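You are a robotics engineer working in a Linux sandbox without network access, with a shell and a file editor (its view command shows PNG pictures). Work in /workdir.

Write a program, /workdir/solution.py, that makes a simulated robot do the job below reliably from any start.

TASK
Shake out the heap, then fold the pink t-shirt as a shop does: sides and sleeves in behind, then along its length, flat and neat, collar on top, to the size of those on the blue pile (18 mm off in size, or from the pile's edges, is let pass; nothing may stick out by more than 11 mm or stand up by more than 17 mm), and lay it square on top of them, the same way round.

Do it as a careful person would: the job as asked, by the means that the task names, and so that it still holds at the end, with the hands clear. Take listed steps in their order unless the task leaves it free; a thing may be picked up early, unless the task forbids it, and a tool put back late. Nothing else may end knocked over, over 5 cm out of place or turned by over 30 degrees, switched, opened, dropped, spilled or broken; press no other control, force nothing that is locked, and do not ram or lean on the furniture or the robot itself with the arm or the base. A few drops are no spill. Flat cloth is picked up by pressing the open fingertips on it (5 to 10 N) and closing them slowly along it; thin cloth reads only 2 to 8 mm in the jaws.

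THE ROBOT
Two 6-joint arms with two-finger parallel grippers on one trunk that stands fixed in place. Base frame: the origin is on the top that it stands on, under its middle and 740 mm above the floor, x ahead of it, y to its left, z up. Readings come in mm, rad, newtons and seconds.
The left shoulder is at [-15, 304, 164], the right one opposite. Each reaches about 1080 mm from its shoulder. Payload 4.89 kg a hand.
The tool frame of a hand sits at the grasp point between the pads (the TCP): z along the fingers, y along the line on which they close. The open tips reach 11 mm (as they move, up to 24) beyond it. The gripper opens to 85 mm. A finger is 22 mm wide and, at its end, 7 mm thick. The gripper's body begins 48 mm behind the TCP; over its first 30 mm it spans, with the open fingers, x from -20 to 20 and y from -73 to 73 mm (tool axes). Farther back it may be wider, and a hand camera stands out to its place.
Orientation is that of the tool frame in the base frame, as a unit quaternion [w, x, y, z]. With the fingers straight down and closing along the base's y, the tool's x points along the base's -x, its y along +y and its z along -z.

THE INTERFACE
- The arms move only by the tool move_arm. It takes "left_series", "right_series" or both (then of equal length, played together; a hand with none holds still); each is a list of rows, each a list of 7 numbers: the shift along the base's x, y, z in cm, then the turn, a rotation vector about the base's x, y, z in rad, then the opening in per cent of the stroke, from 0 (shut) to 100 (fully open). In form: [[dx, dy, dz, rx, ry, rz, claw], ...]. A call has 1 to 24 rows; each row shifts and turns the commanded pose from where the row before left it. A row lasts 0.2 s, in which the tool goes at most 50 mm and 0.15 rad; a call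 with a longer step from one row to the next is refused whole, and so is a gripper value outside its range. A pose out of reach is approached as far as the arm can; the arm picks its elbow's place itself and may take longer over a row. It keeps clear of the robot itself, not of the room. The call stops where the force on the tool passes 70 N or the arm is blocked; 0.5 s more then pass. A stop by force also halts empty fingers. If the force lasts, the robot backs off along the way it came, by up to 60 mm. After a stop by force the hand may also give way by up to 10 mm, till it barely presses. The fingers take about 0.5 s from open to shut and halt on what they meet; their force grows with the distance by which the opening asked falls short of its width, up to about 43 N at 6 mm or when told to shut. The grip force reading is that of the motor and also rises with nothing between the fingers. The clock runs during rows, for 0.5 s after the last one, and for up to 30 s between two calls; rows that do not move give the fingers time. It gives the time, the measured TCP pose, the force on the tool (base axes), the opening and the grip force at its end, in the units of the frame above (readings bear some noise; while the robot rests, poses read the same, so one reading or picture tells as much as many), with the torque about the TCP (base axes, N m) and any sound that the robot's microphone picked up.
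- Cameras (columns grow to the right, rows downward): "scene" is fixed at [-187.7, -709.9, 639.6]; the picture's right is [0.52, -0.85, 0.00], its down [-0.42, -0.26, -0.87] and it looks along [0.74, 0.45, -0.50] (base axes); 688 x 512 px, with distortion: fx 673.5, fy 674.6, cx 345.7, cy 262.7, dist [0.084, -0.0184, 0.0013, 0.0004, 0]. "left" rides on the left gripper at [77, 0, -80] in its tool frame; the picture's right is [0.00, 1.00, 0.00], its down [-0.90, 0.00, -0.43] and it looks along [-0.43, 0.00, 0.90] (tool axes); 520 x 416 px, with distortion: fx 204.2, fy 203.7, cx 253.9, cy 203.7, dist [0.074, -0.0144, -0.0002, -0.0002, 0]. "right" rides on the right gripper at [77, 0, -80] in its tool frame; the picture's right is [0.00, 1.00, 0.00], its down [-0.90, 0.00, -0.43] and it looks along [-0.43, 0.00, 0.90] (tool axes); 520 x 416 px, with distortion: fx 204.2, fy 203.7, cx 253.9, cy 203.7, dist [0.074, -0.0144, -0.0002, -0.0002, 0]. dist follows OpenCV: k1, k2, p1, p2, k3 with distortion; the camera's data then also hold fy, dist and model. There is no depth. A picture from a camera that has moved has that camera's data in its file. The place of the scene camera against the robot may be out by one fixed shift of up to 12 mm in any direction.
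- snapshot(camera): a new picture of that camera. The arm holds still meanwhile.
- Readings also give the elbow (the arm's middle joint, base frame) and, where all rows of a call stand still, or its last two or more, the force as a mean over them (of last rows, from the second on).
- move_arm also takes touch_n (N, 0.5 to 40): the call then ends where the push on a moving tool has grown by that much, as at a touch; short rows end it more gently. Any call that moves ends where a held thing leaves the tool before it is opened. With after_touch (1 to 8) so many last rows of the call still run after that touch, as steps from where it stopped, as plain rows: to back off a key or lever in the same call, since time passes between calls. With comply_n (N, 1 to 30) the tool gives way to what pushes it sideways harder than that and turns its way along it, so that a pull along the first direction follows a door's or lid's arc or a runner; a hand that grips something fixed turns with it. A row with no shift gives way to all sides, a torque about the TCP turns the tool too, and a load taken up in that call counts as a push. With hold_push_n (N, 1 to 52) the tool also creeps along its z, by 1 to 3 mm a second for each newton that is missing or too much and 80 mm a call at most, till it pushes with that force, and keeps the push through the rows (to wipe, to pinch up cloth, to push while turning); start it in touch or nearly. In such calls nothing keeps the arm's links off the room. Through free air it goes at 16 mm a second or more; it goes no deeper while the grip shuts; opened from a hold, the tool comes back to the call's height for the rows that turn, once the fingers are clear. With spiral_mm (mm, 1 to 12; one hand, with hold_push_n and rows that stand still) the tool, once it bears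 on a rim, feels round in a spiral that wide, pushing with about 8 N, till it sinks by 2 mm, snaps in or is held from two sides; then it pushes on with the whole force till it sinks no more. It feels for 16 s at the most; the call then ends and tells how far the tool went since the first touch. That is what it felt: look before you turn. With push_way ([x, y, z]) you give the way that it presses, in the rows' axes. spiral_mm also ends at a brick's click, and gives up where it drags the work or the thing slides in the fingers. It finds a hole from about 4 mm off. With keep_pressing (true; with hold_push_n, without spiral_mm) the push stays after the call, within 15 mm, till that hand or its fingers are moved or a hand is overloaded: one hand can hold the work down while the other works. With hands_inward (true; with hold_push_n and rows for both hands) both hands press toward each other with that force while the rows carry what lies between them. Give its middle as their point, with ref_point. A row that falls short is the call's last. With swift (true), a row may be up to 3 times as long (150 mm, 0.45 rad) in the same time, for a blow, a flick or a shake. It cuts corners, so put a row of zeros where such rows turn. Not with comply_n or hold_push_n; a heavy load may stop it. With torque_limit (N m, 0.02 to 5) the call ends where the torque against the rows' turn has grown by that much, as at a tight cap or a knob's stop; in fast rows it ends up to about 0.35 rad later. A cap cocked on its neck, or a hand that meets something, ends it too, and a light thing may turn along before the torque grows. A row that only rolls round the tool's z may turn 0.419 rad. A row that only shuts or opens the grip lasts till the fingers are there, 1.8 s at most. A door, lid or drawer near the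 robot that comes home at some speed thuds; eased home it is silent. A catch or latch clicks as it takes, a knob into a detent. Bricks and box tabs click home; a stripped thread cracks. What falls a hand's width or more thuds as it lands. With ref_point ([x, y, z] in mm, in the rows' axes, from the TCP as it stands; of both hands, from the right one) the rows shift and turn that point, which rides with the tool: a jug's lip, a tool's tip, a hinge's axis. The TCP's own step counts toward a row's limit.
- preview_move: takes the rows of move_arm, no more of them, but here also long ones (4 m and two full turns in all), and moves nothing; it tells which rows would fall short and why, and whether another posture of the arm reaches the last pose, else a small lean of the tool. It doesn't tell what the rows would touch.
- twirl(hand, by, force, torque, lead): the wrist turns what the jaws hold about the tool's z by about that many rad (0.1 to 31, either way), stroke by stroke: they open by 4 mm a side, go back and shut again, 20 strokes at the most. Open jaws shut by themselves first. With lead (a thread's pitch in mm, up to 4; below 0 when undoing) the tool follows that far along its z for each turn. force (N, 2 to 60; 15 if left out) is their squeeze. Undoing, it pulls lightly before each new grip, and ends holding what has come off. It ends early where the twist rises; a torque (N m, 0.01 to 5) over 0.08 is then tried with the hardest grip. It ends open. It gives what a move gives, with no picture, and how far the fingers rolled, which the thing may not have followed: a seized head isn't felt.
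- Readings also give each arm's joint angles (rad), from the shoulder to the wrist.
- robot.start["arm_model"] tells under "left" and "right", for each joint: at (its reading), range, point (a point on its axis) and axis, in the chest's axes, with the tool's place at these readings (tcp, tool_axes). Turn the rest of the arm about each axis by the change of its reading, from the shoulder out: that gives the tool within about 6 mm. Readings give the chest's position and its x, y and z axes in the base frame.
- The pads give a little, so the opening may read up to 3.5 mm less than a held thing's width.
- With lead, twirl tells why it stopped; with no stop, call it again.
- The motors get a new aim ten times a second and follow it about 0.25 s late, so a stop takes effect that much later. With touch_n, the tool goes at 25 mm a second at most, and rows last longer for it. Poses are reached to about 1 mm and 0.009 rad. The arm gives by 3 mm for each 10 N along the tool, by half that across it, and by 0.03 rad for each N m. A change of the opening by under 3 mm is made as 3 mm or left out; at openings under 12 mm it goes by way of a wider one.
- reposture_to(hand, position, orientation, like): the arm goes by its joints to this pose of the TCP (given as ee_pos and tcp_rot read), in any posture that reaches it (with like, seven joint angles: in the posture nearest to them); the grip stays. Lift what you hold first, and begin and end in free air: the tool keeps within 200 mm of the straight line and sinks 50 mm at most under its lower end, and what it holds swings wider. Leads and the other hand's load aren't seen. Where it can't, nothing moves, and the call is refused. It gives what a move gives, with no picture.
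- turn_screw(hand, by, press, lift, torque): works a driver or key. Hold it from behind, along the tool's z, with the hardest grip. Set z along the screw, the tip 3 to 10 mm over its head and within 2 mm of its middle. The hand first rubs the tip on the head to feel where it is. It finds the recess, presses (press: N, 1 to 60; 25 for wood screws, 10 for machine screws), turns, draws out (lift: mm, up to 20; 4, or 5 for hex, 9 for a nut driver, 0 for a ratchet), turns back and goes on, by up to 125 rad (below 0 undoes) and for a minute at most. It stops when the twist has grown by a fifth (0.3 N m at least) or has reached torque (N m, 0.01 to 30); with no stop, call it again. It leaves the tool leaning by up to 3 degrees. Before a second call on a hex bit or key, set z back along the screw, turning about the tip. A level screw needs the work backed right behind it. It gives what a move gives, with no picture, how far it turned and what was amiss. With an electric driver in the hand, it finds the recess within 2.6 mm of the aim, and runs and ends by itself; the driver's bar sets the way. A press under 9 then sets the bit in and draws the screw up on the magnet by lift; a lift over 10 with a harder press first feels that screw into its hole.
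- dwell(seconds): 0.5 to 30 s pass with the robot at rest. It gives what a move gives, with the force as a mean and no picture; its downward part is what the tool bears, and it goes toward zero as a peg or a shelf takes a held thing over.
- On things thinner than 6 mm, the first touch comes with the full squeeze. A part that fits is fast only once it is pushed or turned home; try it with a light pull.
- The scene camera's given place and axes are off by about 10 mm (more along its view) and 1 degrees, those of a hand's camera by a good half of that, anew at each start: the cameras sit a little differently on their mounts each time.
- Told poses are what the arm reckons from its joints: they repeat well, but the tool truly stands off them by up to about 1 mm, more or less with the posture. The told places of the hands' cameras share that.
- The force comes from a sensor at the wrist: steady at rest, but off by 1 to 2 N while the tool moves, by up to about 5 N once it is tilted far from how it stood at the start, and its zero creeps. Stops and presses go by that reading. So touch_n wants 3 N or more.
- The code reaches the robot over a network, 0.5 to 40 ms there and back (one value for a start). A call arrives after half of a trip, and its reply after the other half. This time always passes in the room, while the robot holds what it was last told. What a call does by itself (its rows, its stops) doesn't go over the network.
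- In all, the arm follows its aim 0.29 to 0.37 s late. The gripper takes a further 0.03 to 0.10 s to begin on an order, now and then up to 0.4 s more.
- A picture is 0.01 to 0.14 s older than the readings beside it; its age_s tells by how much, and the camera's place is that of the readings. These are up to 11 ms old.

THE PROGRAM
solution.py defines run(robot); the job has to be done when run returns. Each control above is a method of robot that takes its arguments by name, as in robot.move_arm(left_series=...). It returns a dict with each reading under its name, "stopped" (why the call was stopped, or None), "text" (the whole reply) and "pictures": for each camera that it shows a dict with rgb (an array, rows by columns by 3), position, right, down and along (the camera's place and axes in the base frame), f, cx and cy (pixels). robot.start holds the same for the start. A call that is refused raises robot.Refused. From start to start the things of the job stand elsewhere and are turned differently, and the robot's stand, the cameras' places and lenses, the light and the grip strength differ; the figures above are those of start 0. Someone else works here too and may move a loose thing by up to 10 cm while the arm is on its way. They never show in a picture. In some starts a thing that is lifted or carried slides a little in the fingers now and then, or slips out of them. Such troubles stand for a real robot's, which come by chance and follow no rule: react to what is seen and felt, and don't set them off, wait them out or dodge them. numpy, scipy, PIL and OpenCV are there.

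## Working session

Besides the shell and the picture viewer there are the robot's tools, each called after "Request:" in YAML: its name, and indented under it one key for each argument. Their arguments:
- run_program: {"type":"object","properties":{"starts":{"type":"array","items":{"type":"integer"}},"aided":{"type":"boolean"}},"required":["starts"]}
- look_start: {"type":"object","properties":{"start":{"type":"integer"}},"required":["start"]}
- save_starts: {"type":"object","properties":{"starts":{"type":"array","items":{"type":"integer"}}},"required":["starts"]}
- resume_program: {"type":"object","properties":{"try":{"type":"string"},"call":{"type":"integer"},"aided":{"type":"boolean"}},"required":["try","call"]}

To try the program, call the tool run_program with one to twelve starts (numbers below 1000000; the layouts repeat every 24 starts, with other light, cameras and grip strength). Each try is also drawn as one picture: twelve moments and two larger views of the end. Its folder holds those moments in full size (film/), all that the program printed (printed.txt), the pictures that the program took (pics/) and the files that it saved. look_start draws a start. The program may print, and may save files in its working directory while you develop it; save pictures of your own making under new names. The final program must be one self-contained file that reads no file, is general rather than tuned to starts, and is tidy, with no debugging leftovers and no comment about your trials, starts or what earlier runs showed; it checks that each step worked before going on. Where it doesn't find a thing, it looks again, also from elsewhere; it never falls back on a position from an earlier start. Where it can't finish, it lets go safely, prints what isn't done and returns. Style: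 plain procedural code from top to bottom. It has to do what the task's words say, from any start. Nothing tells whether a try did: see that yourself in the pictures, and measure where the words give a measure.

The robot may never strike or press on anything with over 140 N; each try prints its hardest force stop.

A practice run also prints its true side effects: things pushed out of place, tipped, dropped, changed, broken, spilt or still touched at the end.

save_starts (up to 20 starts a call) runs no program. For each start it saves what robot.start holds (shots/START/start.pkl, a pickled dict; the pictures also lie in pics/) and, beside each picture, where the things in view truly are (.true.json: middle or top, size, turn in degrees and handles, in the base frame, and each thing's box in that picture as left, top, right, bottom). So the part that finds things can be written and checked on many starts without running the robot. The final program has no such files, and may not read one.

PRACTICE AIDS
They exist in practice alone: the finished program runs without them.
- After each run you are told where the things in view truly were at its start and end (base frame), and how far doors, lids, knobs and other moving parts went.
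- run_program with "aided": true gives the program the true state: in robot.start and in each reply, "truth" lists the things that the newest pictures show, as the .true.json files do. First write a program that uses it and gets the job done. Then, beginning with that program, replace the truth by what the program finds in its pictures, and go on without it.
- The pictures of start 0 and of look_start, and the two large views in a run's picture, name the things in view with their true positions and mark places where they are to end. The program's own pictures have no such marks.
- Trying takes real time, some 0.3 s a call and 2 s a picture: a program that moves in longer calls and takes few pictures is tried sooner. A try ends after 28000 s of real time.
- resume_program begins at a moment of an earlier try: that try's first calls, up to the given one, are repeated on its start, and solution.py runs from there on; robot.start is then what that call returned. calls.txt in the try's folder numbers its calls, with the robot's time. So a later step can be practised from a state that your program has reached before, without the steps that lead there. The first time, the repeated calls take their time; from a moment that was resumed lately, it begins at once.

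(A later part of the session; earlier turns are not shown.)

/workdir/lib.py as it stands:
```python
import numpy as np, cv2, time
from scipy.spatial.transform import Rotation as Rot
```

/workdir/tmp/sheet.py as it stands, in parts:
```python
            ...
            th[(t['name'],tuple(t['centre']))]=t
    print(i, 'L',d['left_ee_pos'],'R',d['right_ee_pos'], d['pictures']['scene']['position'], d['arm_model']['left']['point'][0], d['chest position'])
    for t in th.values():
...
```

```bash
cd /workdir; ls -R runs/004_start0; cat runs/004_start0/calls.txt; head -20 runs/004_start0/printed.txt; cat > tmp/mont.py <<'E'
import sys, cv2, numpy as np
out=sys.argv[1]; cols=int(sys.argv[2]); fs=sys.argv[3:]
ims=[cv2.imread(f) for f in fs]
H=max(i.shape[0] for i in ims); W=max(i.shape[1] for i in ims)
rows=(len(ims)+cols-1)//cols
S=np.zeros((rows*H,cols*W,3),np.uint8)
for k,(i,f) in enumerate(zip(ims,fs)):
    i=i.copy(); cv2.putText(i,f.split('/')[-1][:-4],(4,16),0,0.55,(0,255,255),1,cv2.LINE_AA)
    r,c=divmod(k,cols); S[r*H:r*H+i.shape[0],c*W:c*W+i.shape[1]]=i
if S.shape[1]>2100:
    s=2100/S.shape[1]; S=cv2.resize(S,None,fx=s,fy=s,interpolation=cv2.INTER_AREA)
cv2.imwrite(out,S)
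E
python3 tmp/mont.py tmp/m.png 3 $(ls runs/004_start0/pics/*.png | grep -v 000_)
```

```text
runs/004_start0:
calls.txt
film
film.png
pics
printed.txt
solution.py

runs/004_start0/film:
00_0s.png
01_0s.png
02_3s.png
03_3s.png
04_3s.png
05_3s.png
06_8s.png
07_8s.png
08_8s.png
09_8s.png
10_8s.png
11_8s.png

runs/004_start0/pics:
000_left.json
000_left.png
000_right.json
000_right.png
000_scene.json
000_scene.png
002_left.json
002_left.png
003_right.json
003_right.png
004_scene.json
004_scene.png
006_left.json
006_left.png
008_left.json
008_left.png
009_right.json
009_right.png
010_scene.json
010_scene.png
1 3.1 s move_arm
2 3.1 s snapshot
3 3.1 s snapshot
4 3.2 s snapshot
5 5.5 s move_arm
6 5.5 s snapshot
7 7.8 s move_arm
8 7.8 s snapshot
9 7.8 s snapshot
10 7.9 s snapshot
['Refused', 'start']
time: 3.1
left_ee_pos: [350.5, 199.7, 549.8]
left_tcp_rot: [-0.216, -0.001, 0.976, -0.003]
left_contact_force: [-0.5, 0.2, 0.7]
left_torque: [0.01, -0.12, 0.0]
left_width: 85.3
left_finger_force: 0.1
left_joint angles: [0.206, 0.035, 0.0, 0.934, 0.543, 1.478, 0.19]
left_elbow: [73.2, 410.0, 588.9]
right_ee_pos: [349.7, -249.7, 550.7]
right_tcp_rot: [-0.216, 0.0, 0.976, -0.002]
right_contact_force: [-0.2, -1.7, -0.7]
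right_torque: [0.27, 0.02, -0.11]
right_width: 85.3
right_finger_force: 0.0
right_joint angles: [0.094, -0.016, 0.0, 0.979, 0.529, 1.536, 0.086]
right_elbow: [53.1, -413.9, 589.0]
left joints allow a turn about the tool's z of: [3.142, -2.793]
right joints allow a turn about the tool's z of: [2.967, -3.142]
```

View /workdir/tmp/m.png

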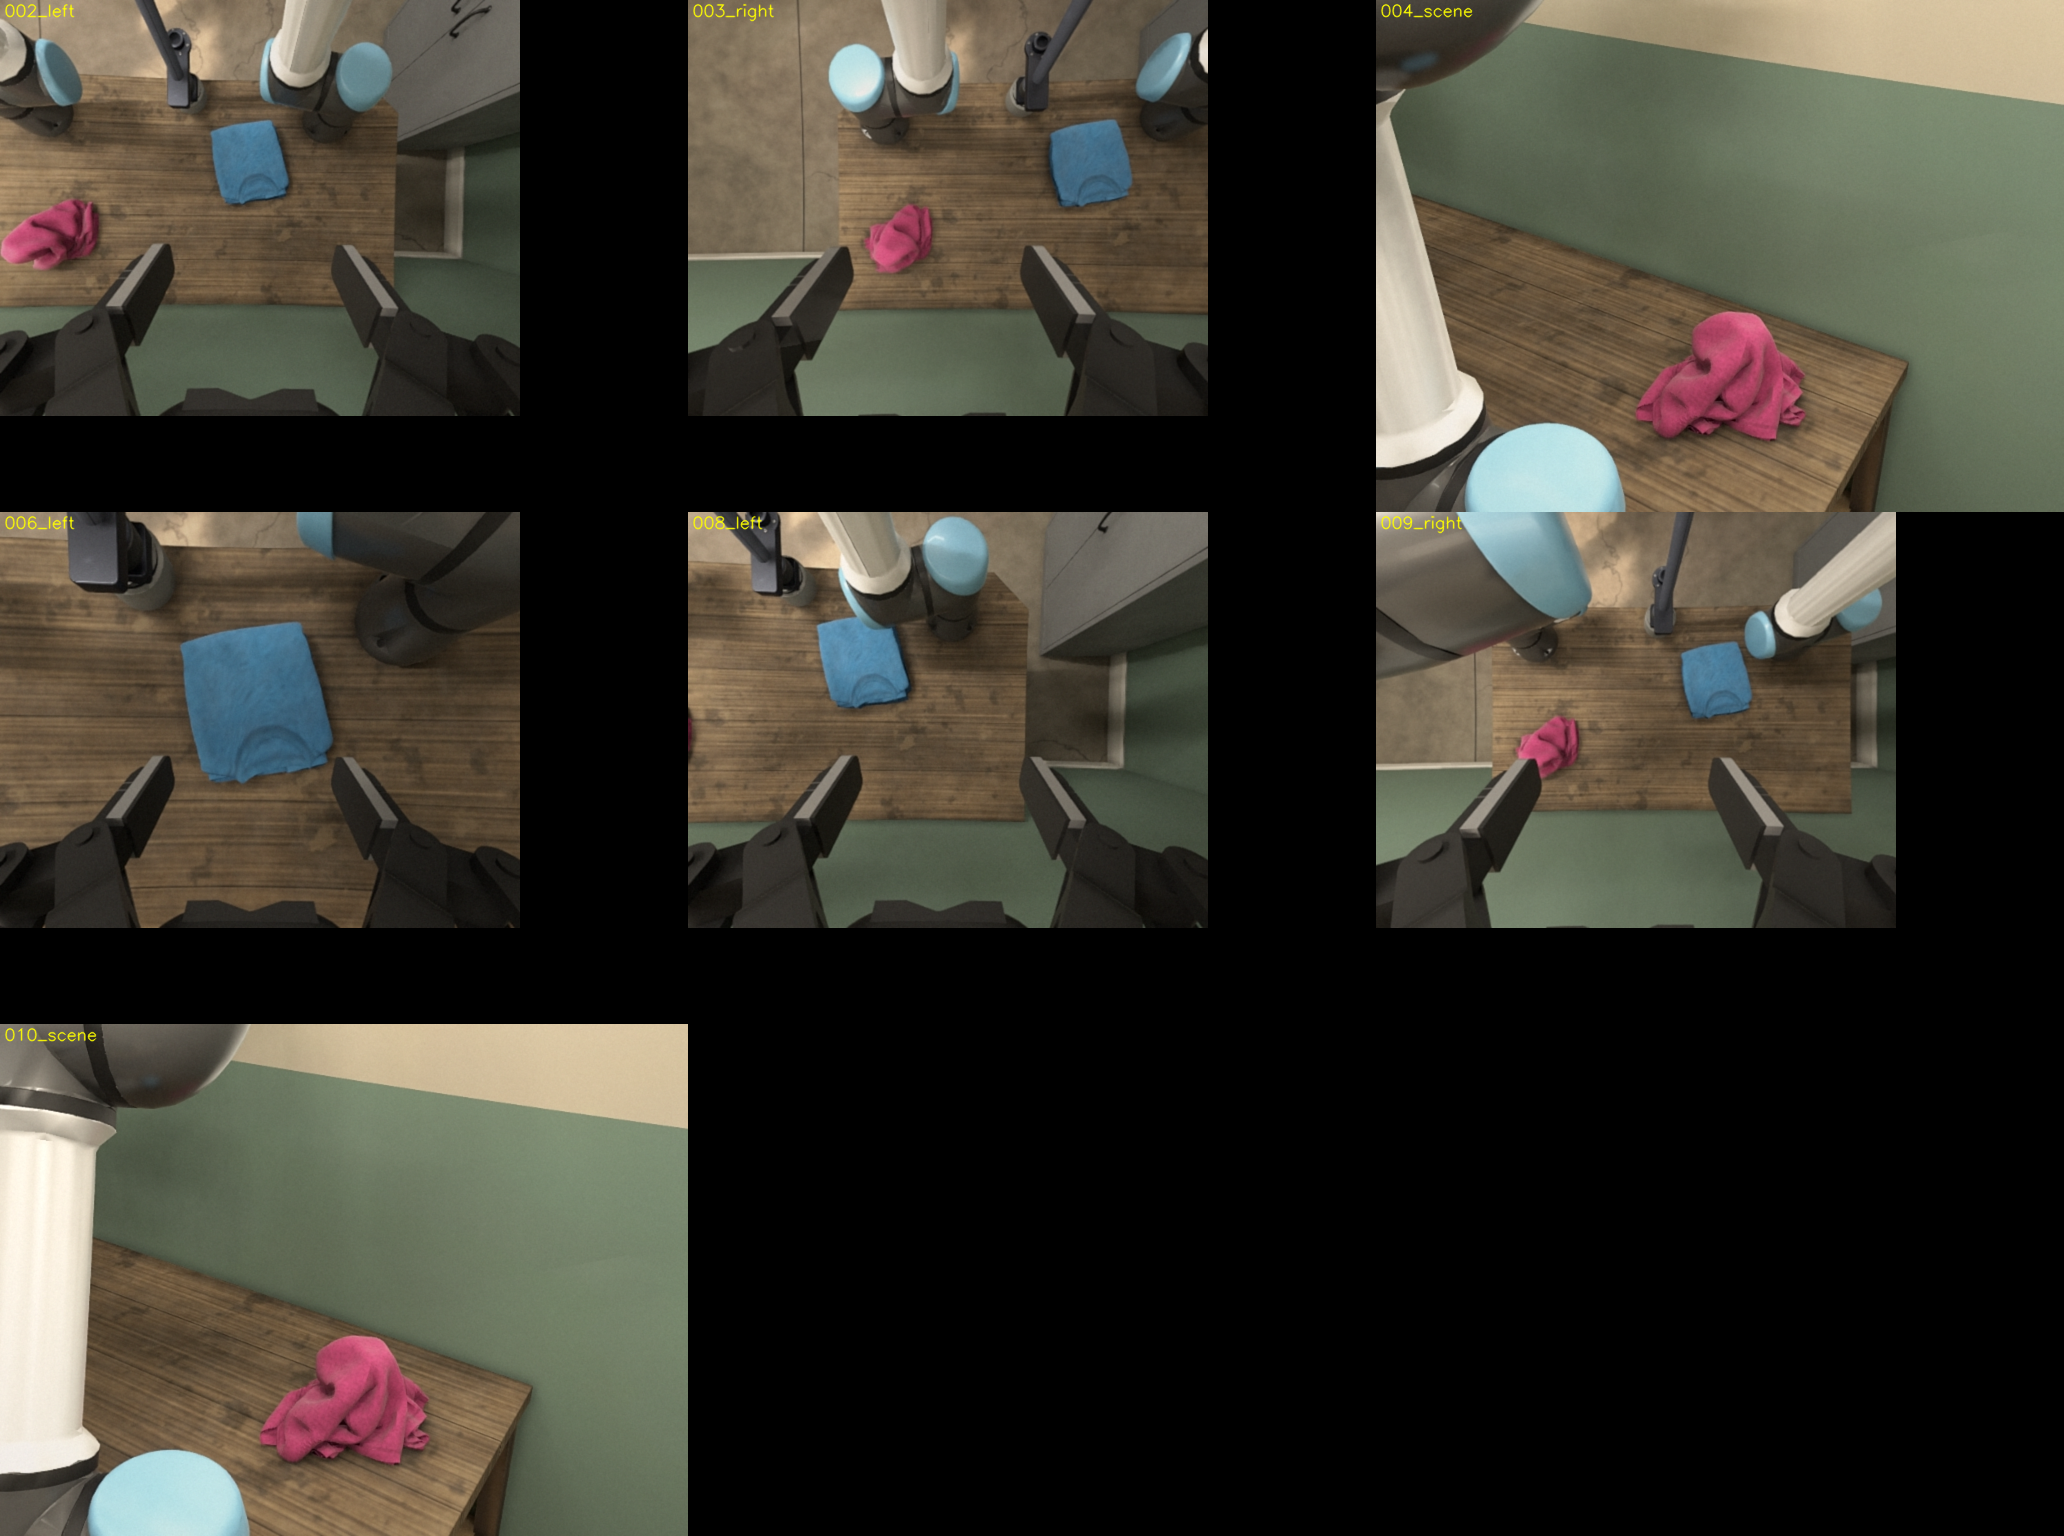

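View /workdir/runs/004_start0/film.png

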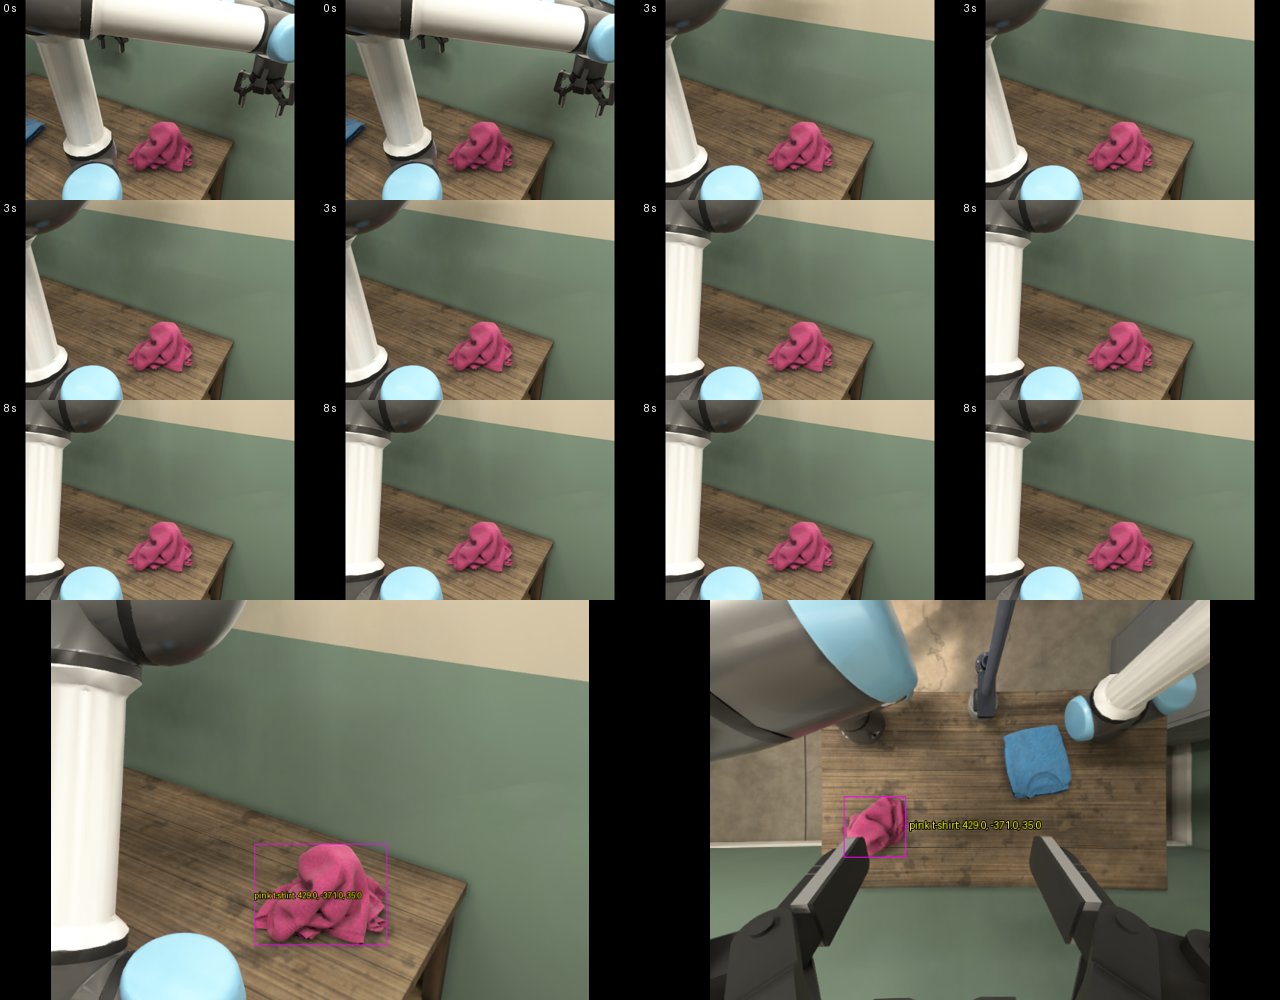

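```bash
cd /workdir; rm lib.py; cat > tmp/vis.py <<'E'
import numpy as np, cv2, json, sys
def load(f):
    f=f[:-4] if f.endswith('.png') else f
    d=json.load(open(f+'.json'))
    for k in ('position','right','down','along','dist'): d[k]=np.array(d[k],float)
    d['rgb']=cv2.imread(f+'.png')[:,:,::-1].copy(); return d
def project(p,P):
    q=(np.asarray(P,float)-p['position'])@np.array([p['right'],p['down'],p['along']]).T
    z=np.maximum(q[...,2],1e-3); x=q[...,0]/z; y=q[...,1]/z
    k1,k2,p1,p2,k3=p['dist']; r2=np.minimum(x*x+y*y,3.5); s=1+k1*r2+k2*r2*r2+k3*r2**3
    return np.stack([p['f']*(x*s+2*p1*x*y+p2*(r2+2*x*x))+p['cx'], p['fy']*(y*s+p1*(r2+2*y*y)+2*p2*x*y)+p['cy']],-1)
def ortho(p,z=0,x0=-200,x1=800,y0=-700,y1=700,s=2,grid=True):
    X,Y=np.meshgrid(np.arange(x0,x1,s),np.arange(y0,y1,s),indexing='ij')
    uv=project(p,np.stack([X,Y,np.full(X.shape,z)],-1)).astype(np.float32)
    im=cv2.remap(p['rgb'][:,:,::-1].copy(),uv[...,0],uv[...,1],cv2.INTER_CUBIC)
    if grid:
        for x in range(int(np.ceil(x0/100))*100,x1,100):
            for y in range(int(np.ceil(y0/100))*100,y1,100): cv2.drawMarker(im,(int((y-y0)/s),int((x-x0)/s)),(255,255,255),0,5)
            cv2.putText(im,str(x),(0,int((x-x0)/s)+4),0,0.4,(0,255,255),1)
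        for y in range(int(np.ceil(y0/100))*100,y1,100): cv2.putText(im,str(y),(int((y-y0)/s)-12,10),0,0.4,(0,255,255),1)
    return im
if __name__=='__main__':
    ims=[ortho(load(f)) for f in sys.argv[1:]]
    while len(ims)%2: ims.append(ims[0]*0)
    cv2.imwrite('/workdir/tmp/m.png',np.vstack([np.hstack(ims[i:i+2]) for i in range(0,len(ims),2)]))
E
cd runs/004_start0/pics; python3 /workdir/tmp/vis.py 002_left.png 003_right.png 008_left.png 009_right.png; which gcc cc g++ clang; pip list 2>/dev/null
```

```text
which: no gcc in (/usr/local/sbin:/usr/local/bin:/usr/sbin:/usr/bin:/sbin:/bin)
which: no cc in (/usr/local/sbin:/usr/local/bin:/usr/sbin:/usr/bin:/sbin:/bin)
which: no g++ in (/usr/local/sbin:/usr/local/bin:/usr/sbin:/usr/bin:/sbin:/bin)
which: no clang in (/usr/local/sbin:/usr/local/bin:/usr/sbin:/usr/bin:/sbin:/bin)
```

View /workdir/tmp/m.png

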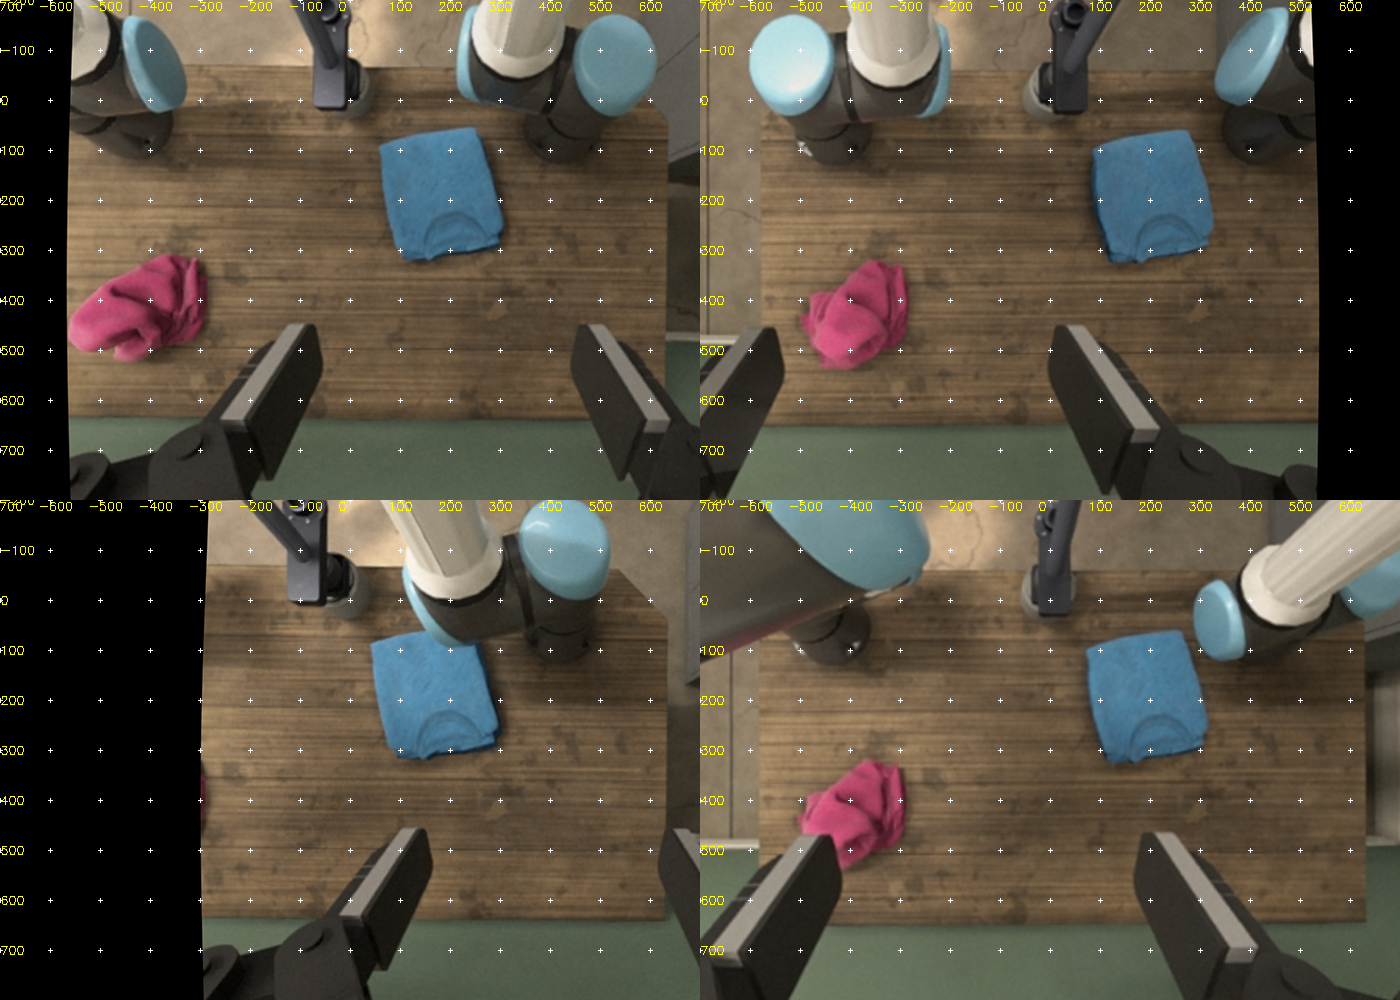

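```bash
cd /workdir; cat > tmp/kin.py <<'E'
import numpy as np, pickle
from scipy.spatial.transform import Rotation as Rot
M=pickle.load(open('/workdir/shots/0/start.pkl','rb'))['arm_model']
CH=np.array([0,0,164.])
IDX=[0,1,3,4,5,6]
def fk(h,q,full=False):
    m=M[h]; R=np.eye(3); t=np.zeros(3); pts=[]; axs=[]
    for i,a in zip(IDX,q):
        p=R@np.array(m['point'][i])+t; ax=R@np.array(m['axis'][i]); ax/=np.linalg.norm(ax)
        pts.append(p+CH); axs.append(ax)
        Q=Rot.from_rotvec(ax*(a-m['at'][i])).as_matrix()
        R=Q@R; t=Q@(t-p)+p
    P=R@np.array(m['tcp'])+t+CH; T=R@np.array(m['tool_axes']).T
    return (P,T,np.array(pts),np.array(axs)) if full else (P,T)
def home(h): return np.array(M[h]['at'])[IDX]
def lim(h): return np.array(M[h]['range'])[IDX]
def ik(h,P,T,q0,it=60):
    q=q0.copy(); L=lim(h)
    for _ in range(it):
        p,t,pts,axs=fk(h,q,True)
        e=np.r_[(P-p)/300,Rot.from_matrix(T@t.T).as_rotvec()]
        if np.linalg.norm(e)<1e-4: break
        J=np.vstack([np.cross(axs,p-pts).T/300,axs.T])
        dq=J.T@np.linalg.solve(J@J.T+1e-3*np.eye(6),e)
        dq*=min(1,0.3/np.abs(dq).max()); q=np.clip(q+dq,L[:,0],L[:,1])
    p,t=fk(h,q)
    return q,np.linalg.norm(P-p),Rot.from_matrix(T@t.T).magnitude()
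def track(h,P,R,q0=None,n=12):
    q=home(h) if q0 is None else q0
    p0,t0=fk(h,q); r0=Rot.from_matrix(t0); w=(R*r0.inv()).as_rotvec()
    for s in np.linspace(0,1,n+1)[1:]:
        q,e,a=ik(h,p0+(np.array(P)-p0)*s,(Rot.from_rotvec(w*s)*r0).as_matrix(),q)
    return q,e,a
DOWN=Rot.from_matrix(np.diag([-1.,1,-1]))
if __name__=='__main__':
    np.set_printoptions(precision=2,suppress=True)
    for x in (200,300,400,500,580):
        row=[]
        for y in (-500,-400,-300,-200,-100,0,100,200,300,400):
            q=None; zm=None
            for z in range(0,900,20):
                q2,e,a=track('right',[x,y,z],DOWN,q,n=12 if q is None else 1)
                if e>1: 
                    if zm is not None: break
                    continue
                q=q2; zm=z
            row.append(zm)
        print(x,row)
E
python3 tmp/kin.py
cat > dev.py <<'E'
import numpy as np, cv2, time, pickle
from scipy.spatial.transform import Rotation as Rot
np.set_printoptions(precision=1,suppress=True,linewidth=200)
DOWN = Rot.from_matrix(np.diag([-1.,1,-1]))
HANDS=('left','right')
class S: pass
def rv(*a): return Rot.from_rotvec(a)
def down(yaw=0.,pitch=0.,roll=0.): return rv(0,0,yaw)*rv(roll,0,0)*rv(0,pitch,0)*DOWN
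def init(robot,claw=None):
    S.robot=robot; S.t0=time.time(); S.claw={'left':100.,'right':100.}
    S.last=robot.start
    if 'left_ee_pos' not in S.last: S.last=robot.dwell(seconds=0.5)
    for h in HANDS: S.claw[h]=100. if S.last[h+'_width']>80 else (0. if S.last[h+'_width']<15 else S.last[h+'_width']/0.85)
def pos(h): return np.array(S.last[h+'_ee_pos'],float)
def rot(h):
    q=S.last[h+'_tcp_rot']; return Rot.from_quat([q[1],q[2],q[3],q[0]])
def brief(o,tag=''):
    s=f"[{time.time()-S.t0:.0f}s t={o['time']}] {tag}"
    for h in HANDS: s+=f" {h[0].upper()}{np.array(o[h+'_ee_pos'])} F{np.array(o[h+'_contact_force'])} w{o[h+'_width']} g{o[h+'_finger_force']}"
    ex=[l for l in o['text'].split('\n') if not l.startswith(('time','left_','right_','chest','left joints allow','right joints allow'))]
    print(s,o['stopped'] or '',ex or '')
def call(tag='',**kw):
    o=S.robot.move_arm(**kw); S.last=o; brief(o,tag); return o
def W(p=None,r=None,g=None): return (p,r,g)
def move(left=None,right=None,step=45.,turn=0.14,tag='',**kw):
    """left/right: waypoint (p,r,g) or list of them"""
    ways={h:(w if isinstance(w,list) else [w]) for h,w in (('left',left),('right',right)) if w is not None}
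    rows={h:[] for h in ways}; cur={h:(pos(h),rot(h)) for h in ways}
    for k in range(max(len(w) for w in ways.values())):
        seg={}; n=1
        for h,w in ways.items():
            p,r,g=w[min(k,len(w)-1)]
            p=cur[h][0] if p is None else np.array(p,float); r=cur[h][1] if r is None else r
            if g is not None: S.claw[h]=float(g)
            seg[h]=(p-cur[h][0],(r*cur[h][1].inv()).as_rotvec()); cur[h]=(p,r)
            n=max(n,int(np.ceil(np.linalg.norm(seg[h][0])/step)),int(np.ceil(np.linalg.norm(seg[h][1])/turn)))
        for h in ways: rows[h]+=[[*map(float,seg[h][0]/n/10),*map(float,seg[h][1]/n),S.claw[h]]]*n
    N=len(next(iter(rows.values())))
    for i in range(0,N,24):
        o=call(tag,**{h+'_series':r[i:i+24] for h,r in rows.items()},**kw)
        if o['stopped']: break
    return o
def snap(c):
    o=S.robot.snapshot(camera=c)
    S.truth=o.get('truth')
    return o['pictures'][c]
def truth(show=True):
    t=S.truth
    if t is None: return None
    if isinstance(t,dict): t=t.get('things',t)
    for x in t:
        if x['name'].startswith('pink'):
            if show: print('TRUTH',{k:v for k,v in x.items() if k not in('box','name')})
            return x
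E
cat > solution.py <<'E'
import sys, os
print(os.getcwd(), os.listdir('.'), __file__)
sys.path.insert(0,'/workdir')
from dev import *
def run(robot):
    init(robot)
    print(robot.start['truth'])
    side=rv(-1.1,0,0)*rv(0,0,np.pi/2)*DOWN
    move(right=W([425,-380,230],down(),100), left=W([400,200,450],down(roll=-0.6)))
    move(right=W([425,-380,85]))
    snap('right')
    move(right=W(g=0))
    move(right=W([400,-300,620]))
    snap('left'); truth(); snap('scene'); snap('right')
    move(left=W([400,100,350],side))
    snap('left'); truth()
E
```

```text
200 [720, 720, 720, 720, 700, 660, 620, 540, 440, 300]
300 [720, 720, 720, 700, 680, 640, 580, 520, 420, 240]
400 [700, 700, 700, 680, 660, 620, 560, 480, 360, 160]
500 [660, 660, 660, 640, 600, 560, 500, 400, 280, None]
580 [620, 620, 620, 600, 560, 520, 440, 340, 160, None]
```

Request:
run_program:
  starts: [0]
  aided: true

```text
start 0: the program ran to its end; ended at 16 s after 10 calls; force stops 0; side effects: shirt is still touched; picture: runs/005_start0/film.png
truly, at the start (base frame, mm): pink t-shirt middle [429.0, -371.0, 35.0], its own corners (two of the hem, then the upper outer ends) [[349.0, -359.0, 2.0], [426.0, -348.0, 1.0], [435.0, -471.0, 1.0], [376.0, -292.0, 3.0]], the middle of its top edge [516.0, -432.0, 2.0], 17% lying open
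truly, at the end (base frame, mm): pink t-shirt middle [394.0, -292.0, 486.0], its own corners (two of the hem, then the upper outer ends) [[342.0, -340.0, 440.0], [380.0, -285.0, 486.0], [482.0, -290.0, 337.0], [318.0, -293.0, 346.0]], the middle of its top edge [410.0, -255.0, 359.0], 11% lying open; folded blue t-shirt middle [201.0, 184.0, 31.0], turned -77.0 degrees; folded blue t-shirt middle [211.0, 197.0, 10.0], turned -80.0 degrees
/workdir/runs/005_start0 ['.link', 'solution.py', 'printed.txt', 'pics'] solution.py
[{'name': 'pink t-shirt', 'centre': [429.0, -371.0, 35.0], 'corners': [[328.0, -292.0, 4.0], [391.0, -468.0, 6.0], [525.0, -443.0, 7.0], [476.0, -290.0, 10.0]], 'top_z': 128.0, 'own_corners': [[349.0, -359.0, 2.0], [426.0, -348.0, 1.0], [435.0, -471.0, 1.0], [376.0, -292.0, 3.0]], 'lies_open': 0.17, 'neck': [516.0, -432.0, 2.0]}]
[1s t=2.3]  L[399.8 199.2 450.2] F[-2.   0.2  0.7] w85.3 g0.1 R[ 424.8 -379.7  229.9] F[-0.2  0.3 -0.4] w85.3 g0.0  
[5s t=3.7]  L[400.3 199.2 450.4] F[-2.2  0.1  0.5] w85.3 g0.2 R[ 425.  -380.4   85.2] F[-0.2  0.4 -0.6] w85.3 g0.1  
[75s t=9.4]  L[400.3 199.2 450.3] F[-1.8  0.2  0.7] w85.3 g0.1 R[ 425.  -380.5   85.3] F[-0.2  0.2 -0.4] w7.5 g21.3  
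[121s t=12.7]  L[400.3 199.2 450.3] F[-2.1  0.1  0.5] w85.3 g0.0 R[ 400.1 -299.3  619. ] F[-0.5  0.1 -1.4] w7.5 g21.5  
TRUTH {'centre': [394.0, -292.0, 486.0], 'corners': [[298.0, -335.0, 433.0], [357.0, -375.0, 483.0], [495.0, -288.0, 346.0], [366.0, -209.0, 372.0]], 'top_z': 647.0, 'own_corners': [[344.0, -342.0, 440.0], [380.0, -286.0, 486.0], [482.0, -289.0, 337.0], [313.0, -293.0, 347.0]], 'lies_open': 0.12, 'neck': [410.0, -255.0, 359.0]}
[156s t=16.0]  L[399.6 100.1 349.6] F[-4.2  0.1  1.5] w85.3 g0.0 R[ 400.4 -299.5  618.9] F[-0.6  0.  -1.4] w7.5 g20.7  
TRUTH {'centre': [394.0, -292.0, 486.0], 'corners': [[299.0, -334.0, 432.0], [355.0, -374.0, 483.0], [495.0, -291.0, 346.0], [368.0, -208.0, 373.0]], 'top_z': 647.0, 'own_corners': [[342.0, -340.0, 440.0], [380.0, -285.0, 486.0], [482.0, -291.0, 337.0], [318.0, -293.0, 346.0]], 'lies_open': 0.11, 'neck': [410.0, -255.0, 359.0]}
```

```bash
cd /workdir; python3 tmp/mont.py tmp/m.png 3 $(ls runs/005_start0/pics/*.png | grep -v 000_); ls -la runs/005_start0/; ps aux | head -20
```

```text
total 864
drwxr-xr-x 4 agent agent   4096 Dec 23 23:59 .
drwxr-xr-x 5 agent agent   4096 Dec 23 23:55 ..
-rw-r--r-- 1 agent agent    177 Jan  1  1970 calls.txt
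drwxr-xr-x 2 agent agent   4096 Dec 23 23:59 film
-rw-r--r-- 1 agent agent 855723 Jan  1  1970 film.png
drwxr-xr-x 2 agent agent   4096 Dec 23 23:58 pics
-rw-r--r-- 1 agent agent   1669 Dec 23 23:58 printed.txt
-rw-r--r-- 1 agent agent    527 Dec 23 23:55 solution.py
USER       PID %CPU %MEM    VSZ   RSS TTY      STAT START   TIME COMMAND
root         1  0.1  0.3  64640 12748 ?        S<Ll 22:19   0:10 /process_api --firecracker-init --addr 0.0.0.0:2024 --max-ws-buffer-size 32768 --block-local-connections --log-vsock-port 5002 --control-vsock-port 5001 --listen-vsock-port 2024 --tcp-readiness-only --auth-required
root         2  0.0  0.0      0     0 ?        S    22:19   0:00 [kthreadd]
root         3  0.0  0.0      0     0 ?        S    22:19   0:00 [pool_workqueue_release]
root         4  0.0  0.0      0     0 ?        I<   22:19   0:00 [kworker/R-rcu_gp]
root         5  0.0  0.0      0     0 ?        I<   22:19   0:00 [kworker/R-sync_wq]
root         6  0.0  0.0      0     0 ?        I<   22:19   0:00 [kworker/R-kvfree_rcu_reclaim]
root         7  0.0  0.0      0     0 ?        I<   22:19   0:00 [kworker/R-slub_flushwq]
root         8  0.0  0.0      0     0 ?        I<   22:19   0:00 [kworker/R-netns]
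root        10  0.0  0.0      0     0 ?        I<   22:19   0:00 [kworker/0:0H-kblockd]
root        12  0.0  0.0      0     0 ?        I    22:19   0:00 [kworker/u8:0-ext4-rsv-conversion]
root        13  0.0  0.0      0     0 ?        I<   22:19   0:00 [kworker/R-mm_percpu_wq]
root        14  0.0  0.0      0     0 ?        S    22:19   0:00 [ksoftirqd/0]
root        15  0.0  0.0      0     0 ?        I    22:19   0:00 [rcu_preempt]
root        16  0.0  0.0      0     0 ?        S    22:19   0:00 [rcu_exp_par_gp_kthread_worker/0]
root        17  0.0  0.0      0     0 ?        S    22:19   0:00 [rcu_exp_gp_kthread_worker]
root        18  0.0  0.0      0     0 ?        S    22:19   0:00 [migration/0]
root        19  0.0  0.0      0     0 ?        I<   22:19   0:00 [kworker/R-vmap_drain]
root        20  0.0  0.0      0     0 ?        I<   22:19   0:00 [kworker/R-vmap_drain_helpers]
root        21  0.0  0.0      0     0 ?        S    22:19   0:00 [cpuhp/0]
```

View /workdir/tmp/m.png

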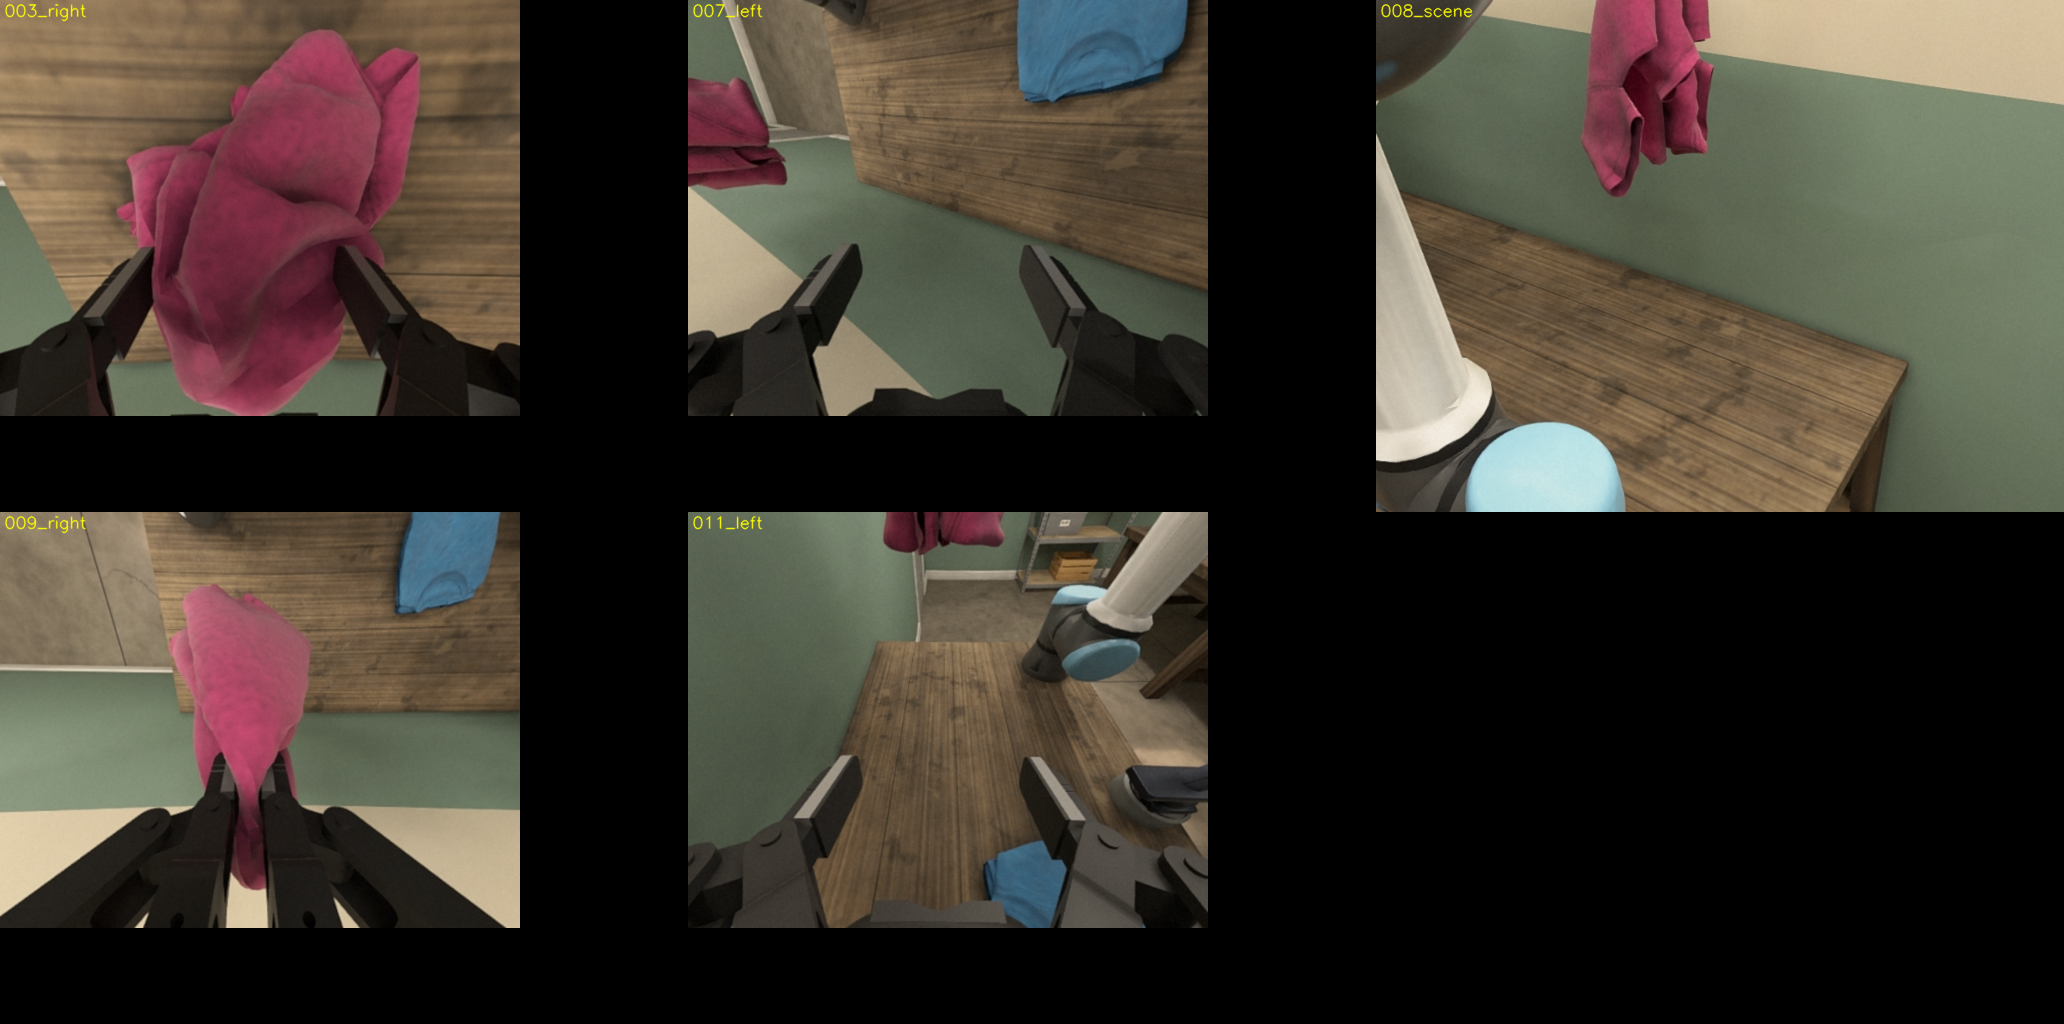

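```bash
cd /workdir; cat runs/005_start0/calls.txt; cat >> dev.py <<'E'
import os,re
def start_no():
    m=re.search(r'start(\d+)',os.getcwd()); return int(m.group(1)) if m else 0
def tip(w): return 11+13*(1-(max(w,0)/85)**2.2)
def pinch(h,xy,r,opening=40.,z0=0.,push=7.,n=5):
    g=opening/0.85
    move(**{h:[W([xy[0],xy[1],z0+tip(opening)+12],r,g)]},tag='above')
    call('touch',**{h+'_series':[[0,0,-0.4,0,0,0,g]]*6},touch_n=4.)
    rows=[[0,0,0,0,0,0,g]]*1+[[0,0,0,0,0,0,g*(1-(k+1)/n)] for k in range(n)]
    S.claw[h]=0.
    return call('close',**{h+'_series':rows},hold_push_n=push)
E
cat > solution.py <<'E'
import sys, os
sys.path.insert(0,'/workdir')
from dev import *
def run(robot):
    init(robot); print('wall',time.strftime('%X'))
    S.truth=robot.start['truth']; t=truth()
    c=np.array(t['centre'][:2]); a=np.array(t['own_corners'][3][:2]); b=np.array(t['own_corners'][2][:2])
    u=(a-c)/np.linalg.norm(a-c); p=a-8*u
    yaw=np.arctan2(u[1],u[0])-np.pi/2
    move(right=W([400,-560,300],down(),100), left=W([*p,170],down(yaw),50))
    snap('left')
    pinch('left',p,down(yaw))
    snap('left')
    move(left=W([420,0,330],down()))
    snap('left'); truth()
    print('wall',time.strftime('%X'))
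E
```

```text
1 2.3 s move_arm
2 3.7 s move_arm
3 3.8 s snapshot
4 9.4 s move_arm
5 12.7 s move_arm
6 12.7 s snapshot
7 12.8 s snapshot
8 12.8 s snapshot
9 16.0 s move_arm
10 16.0 s snapshot
```

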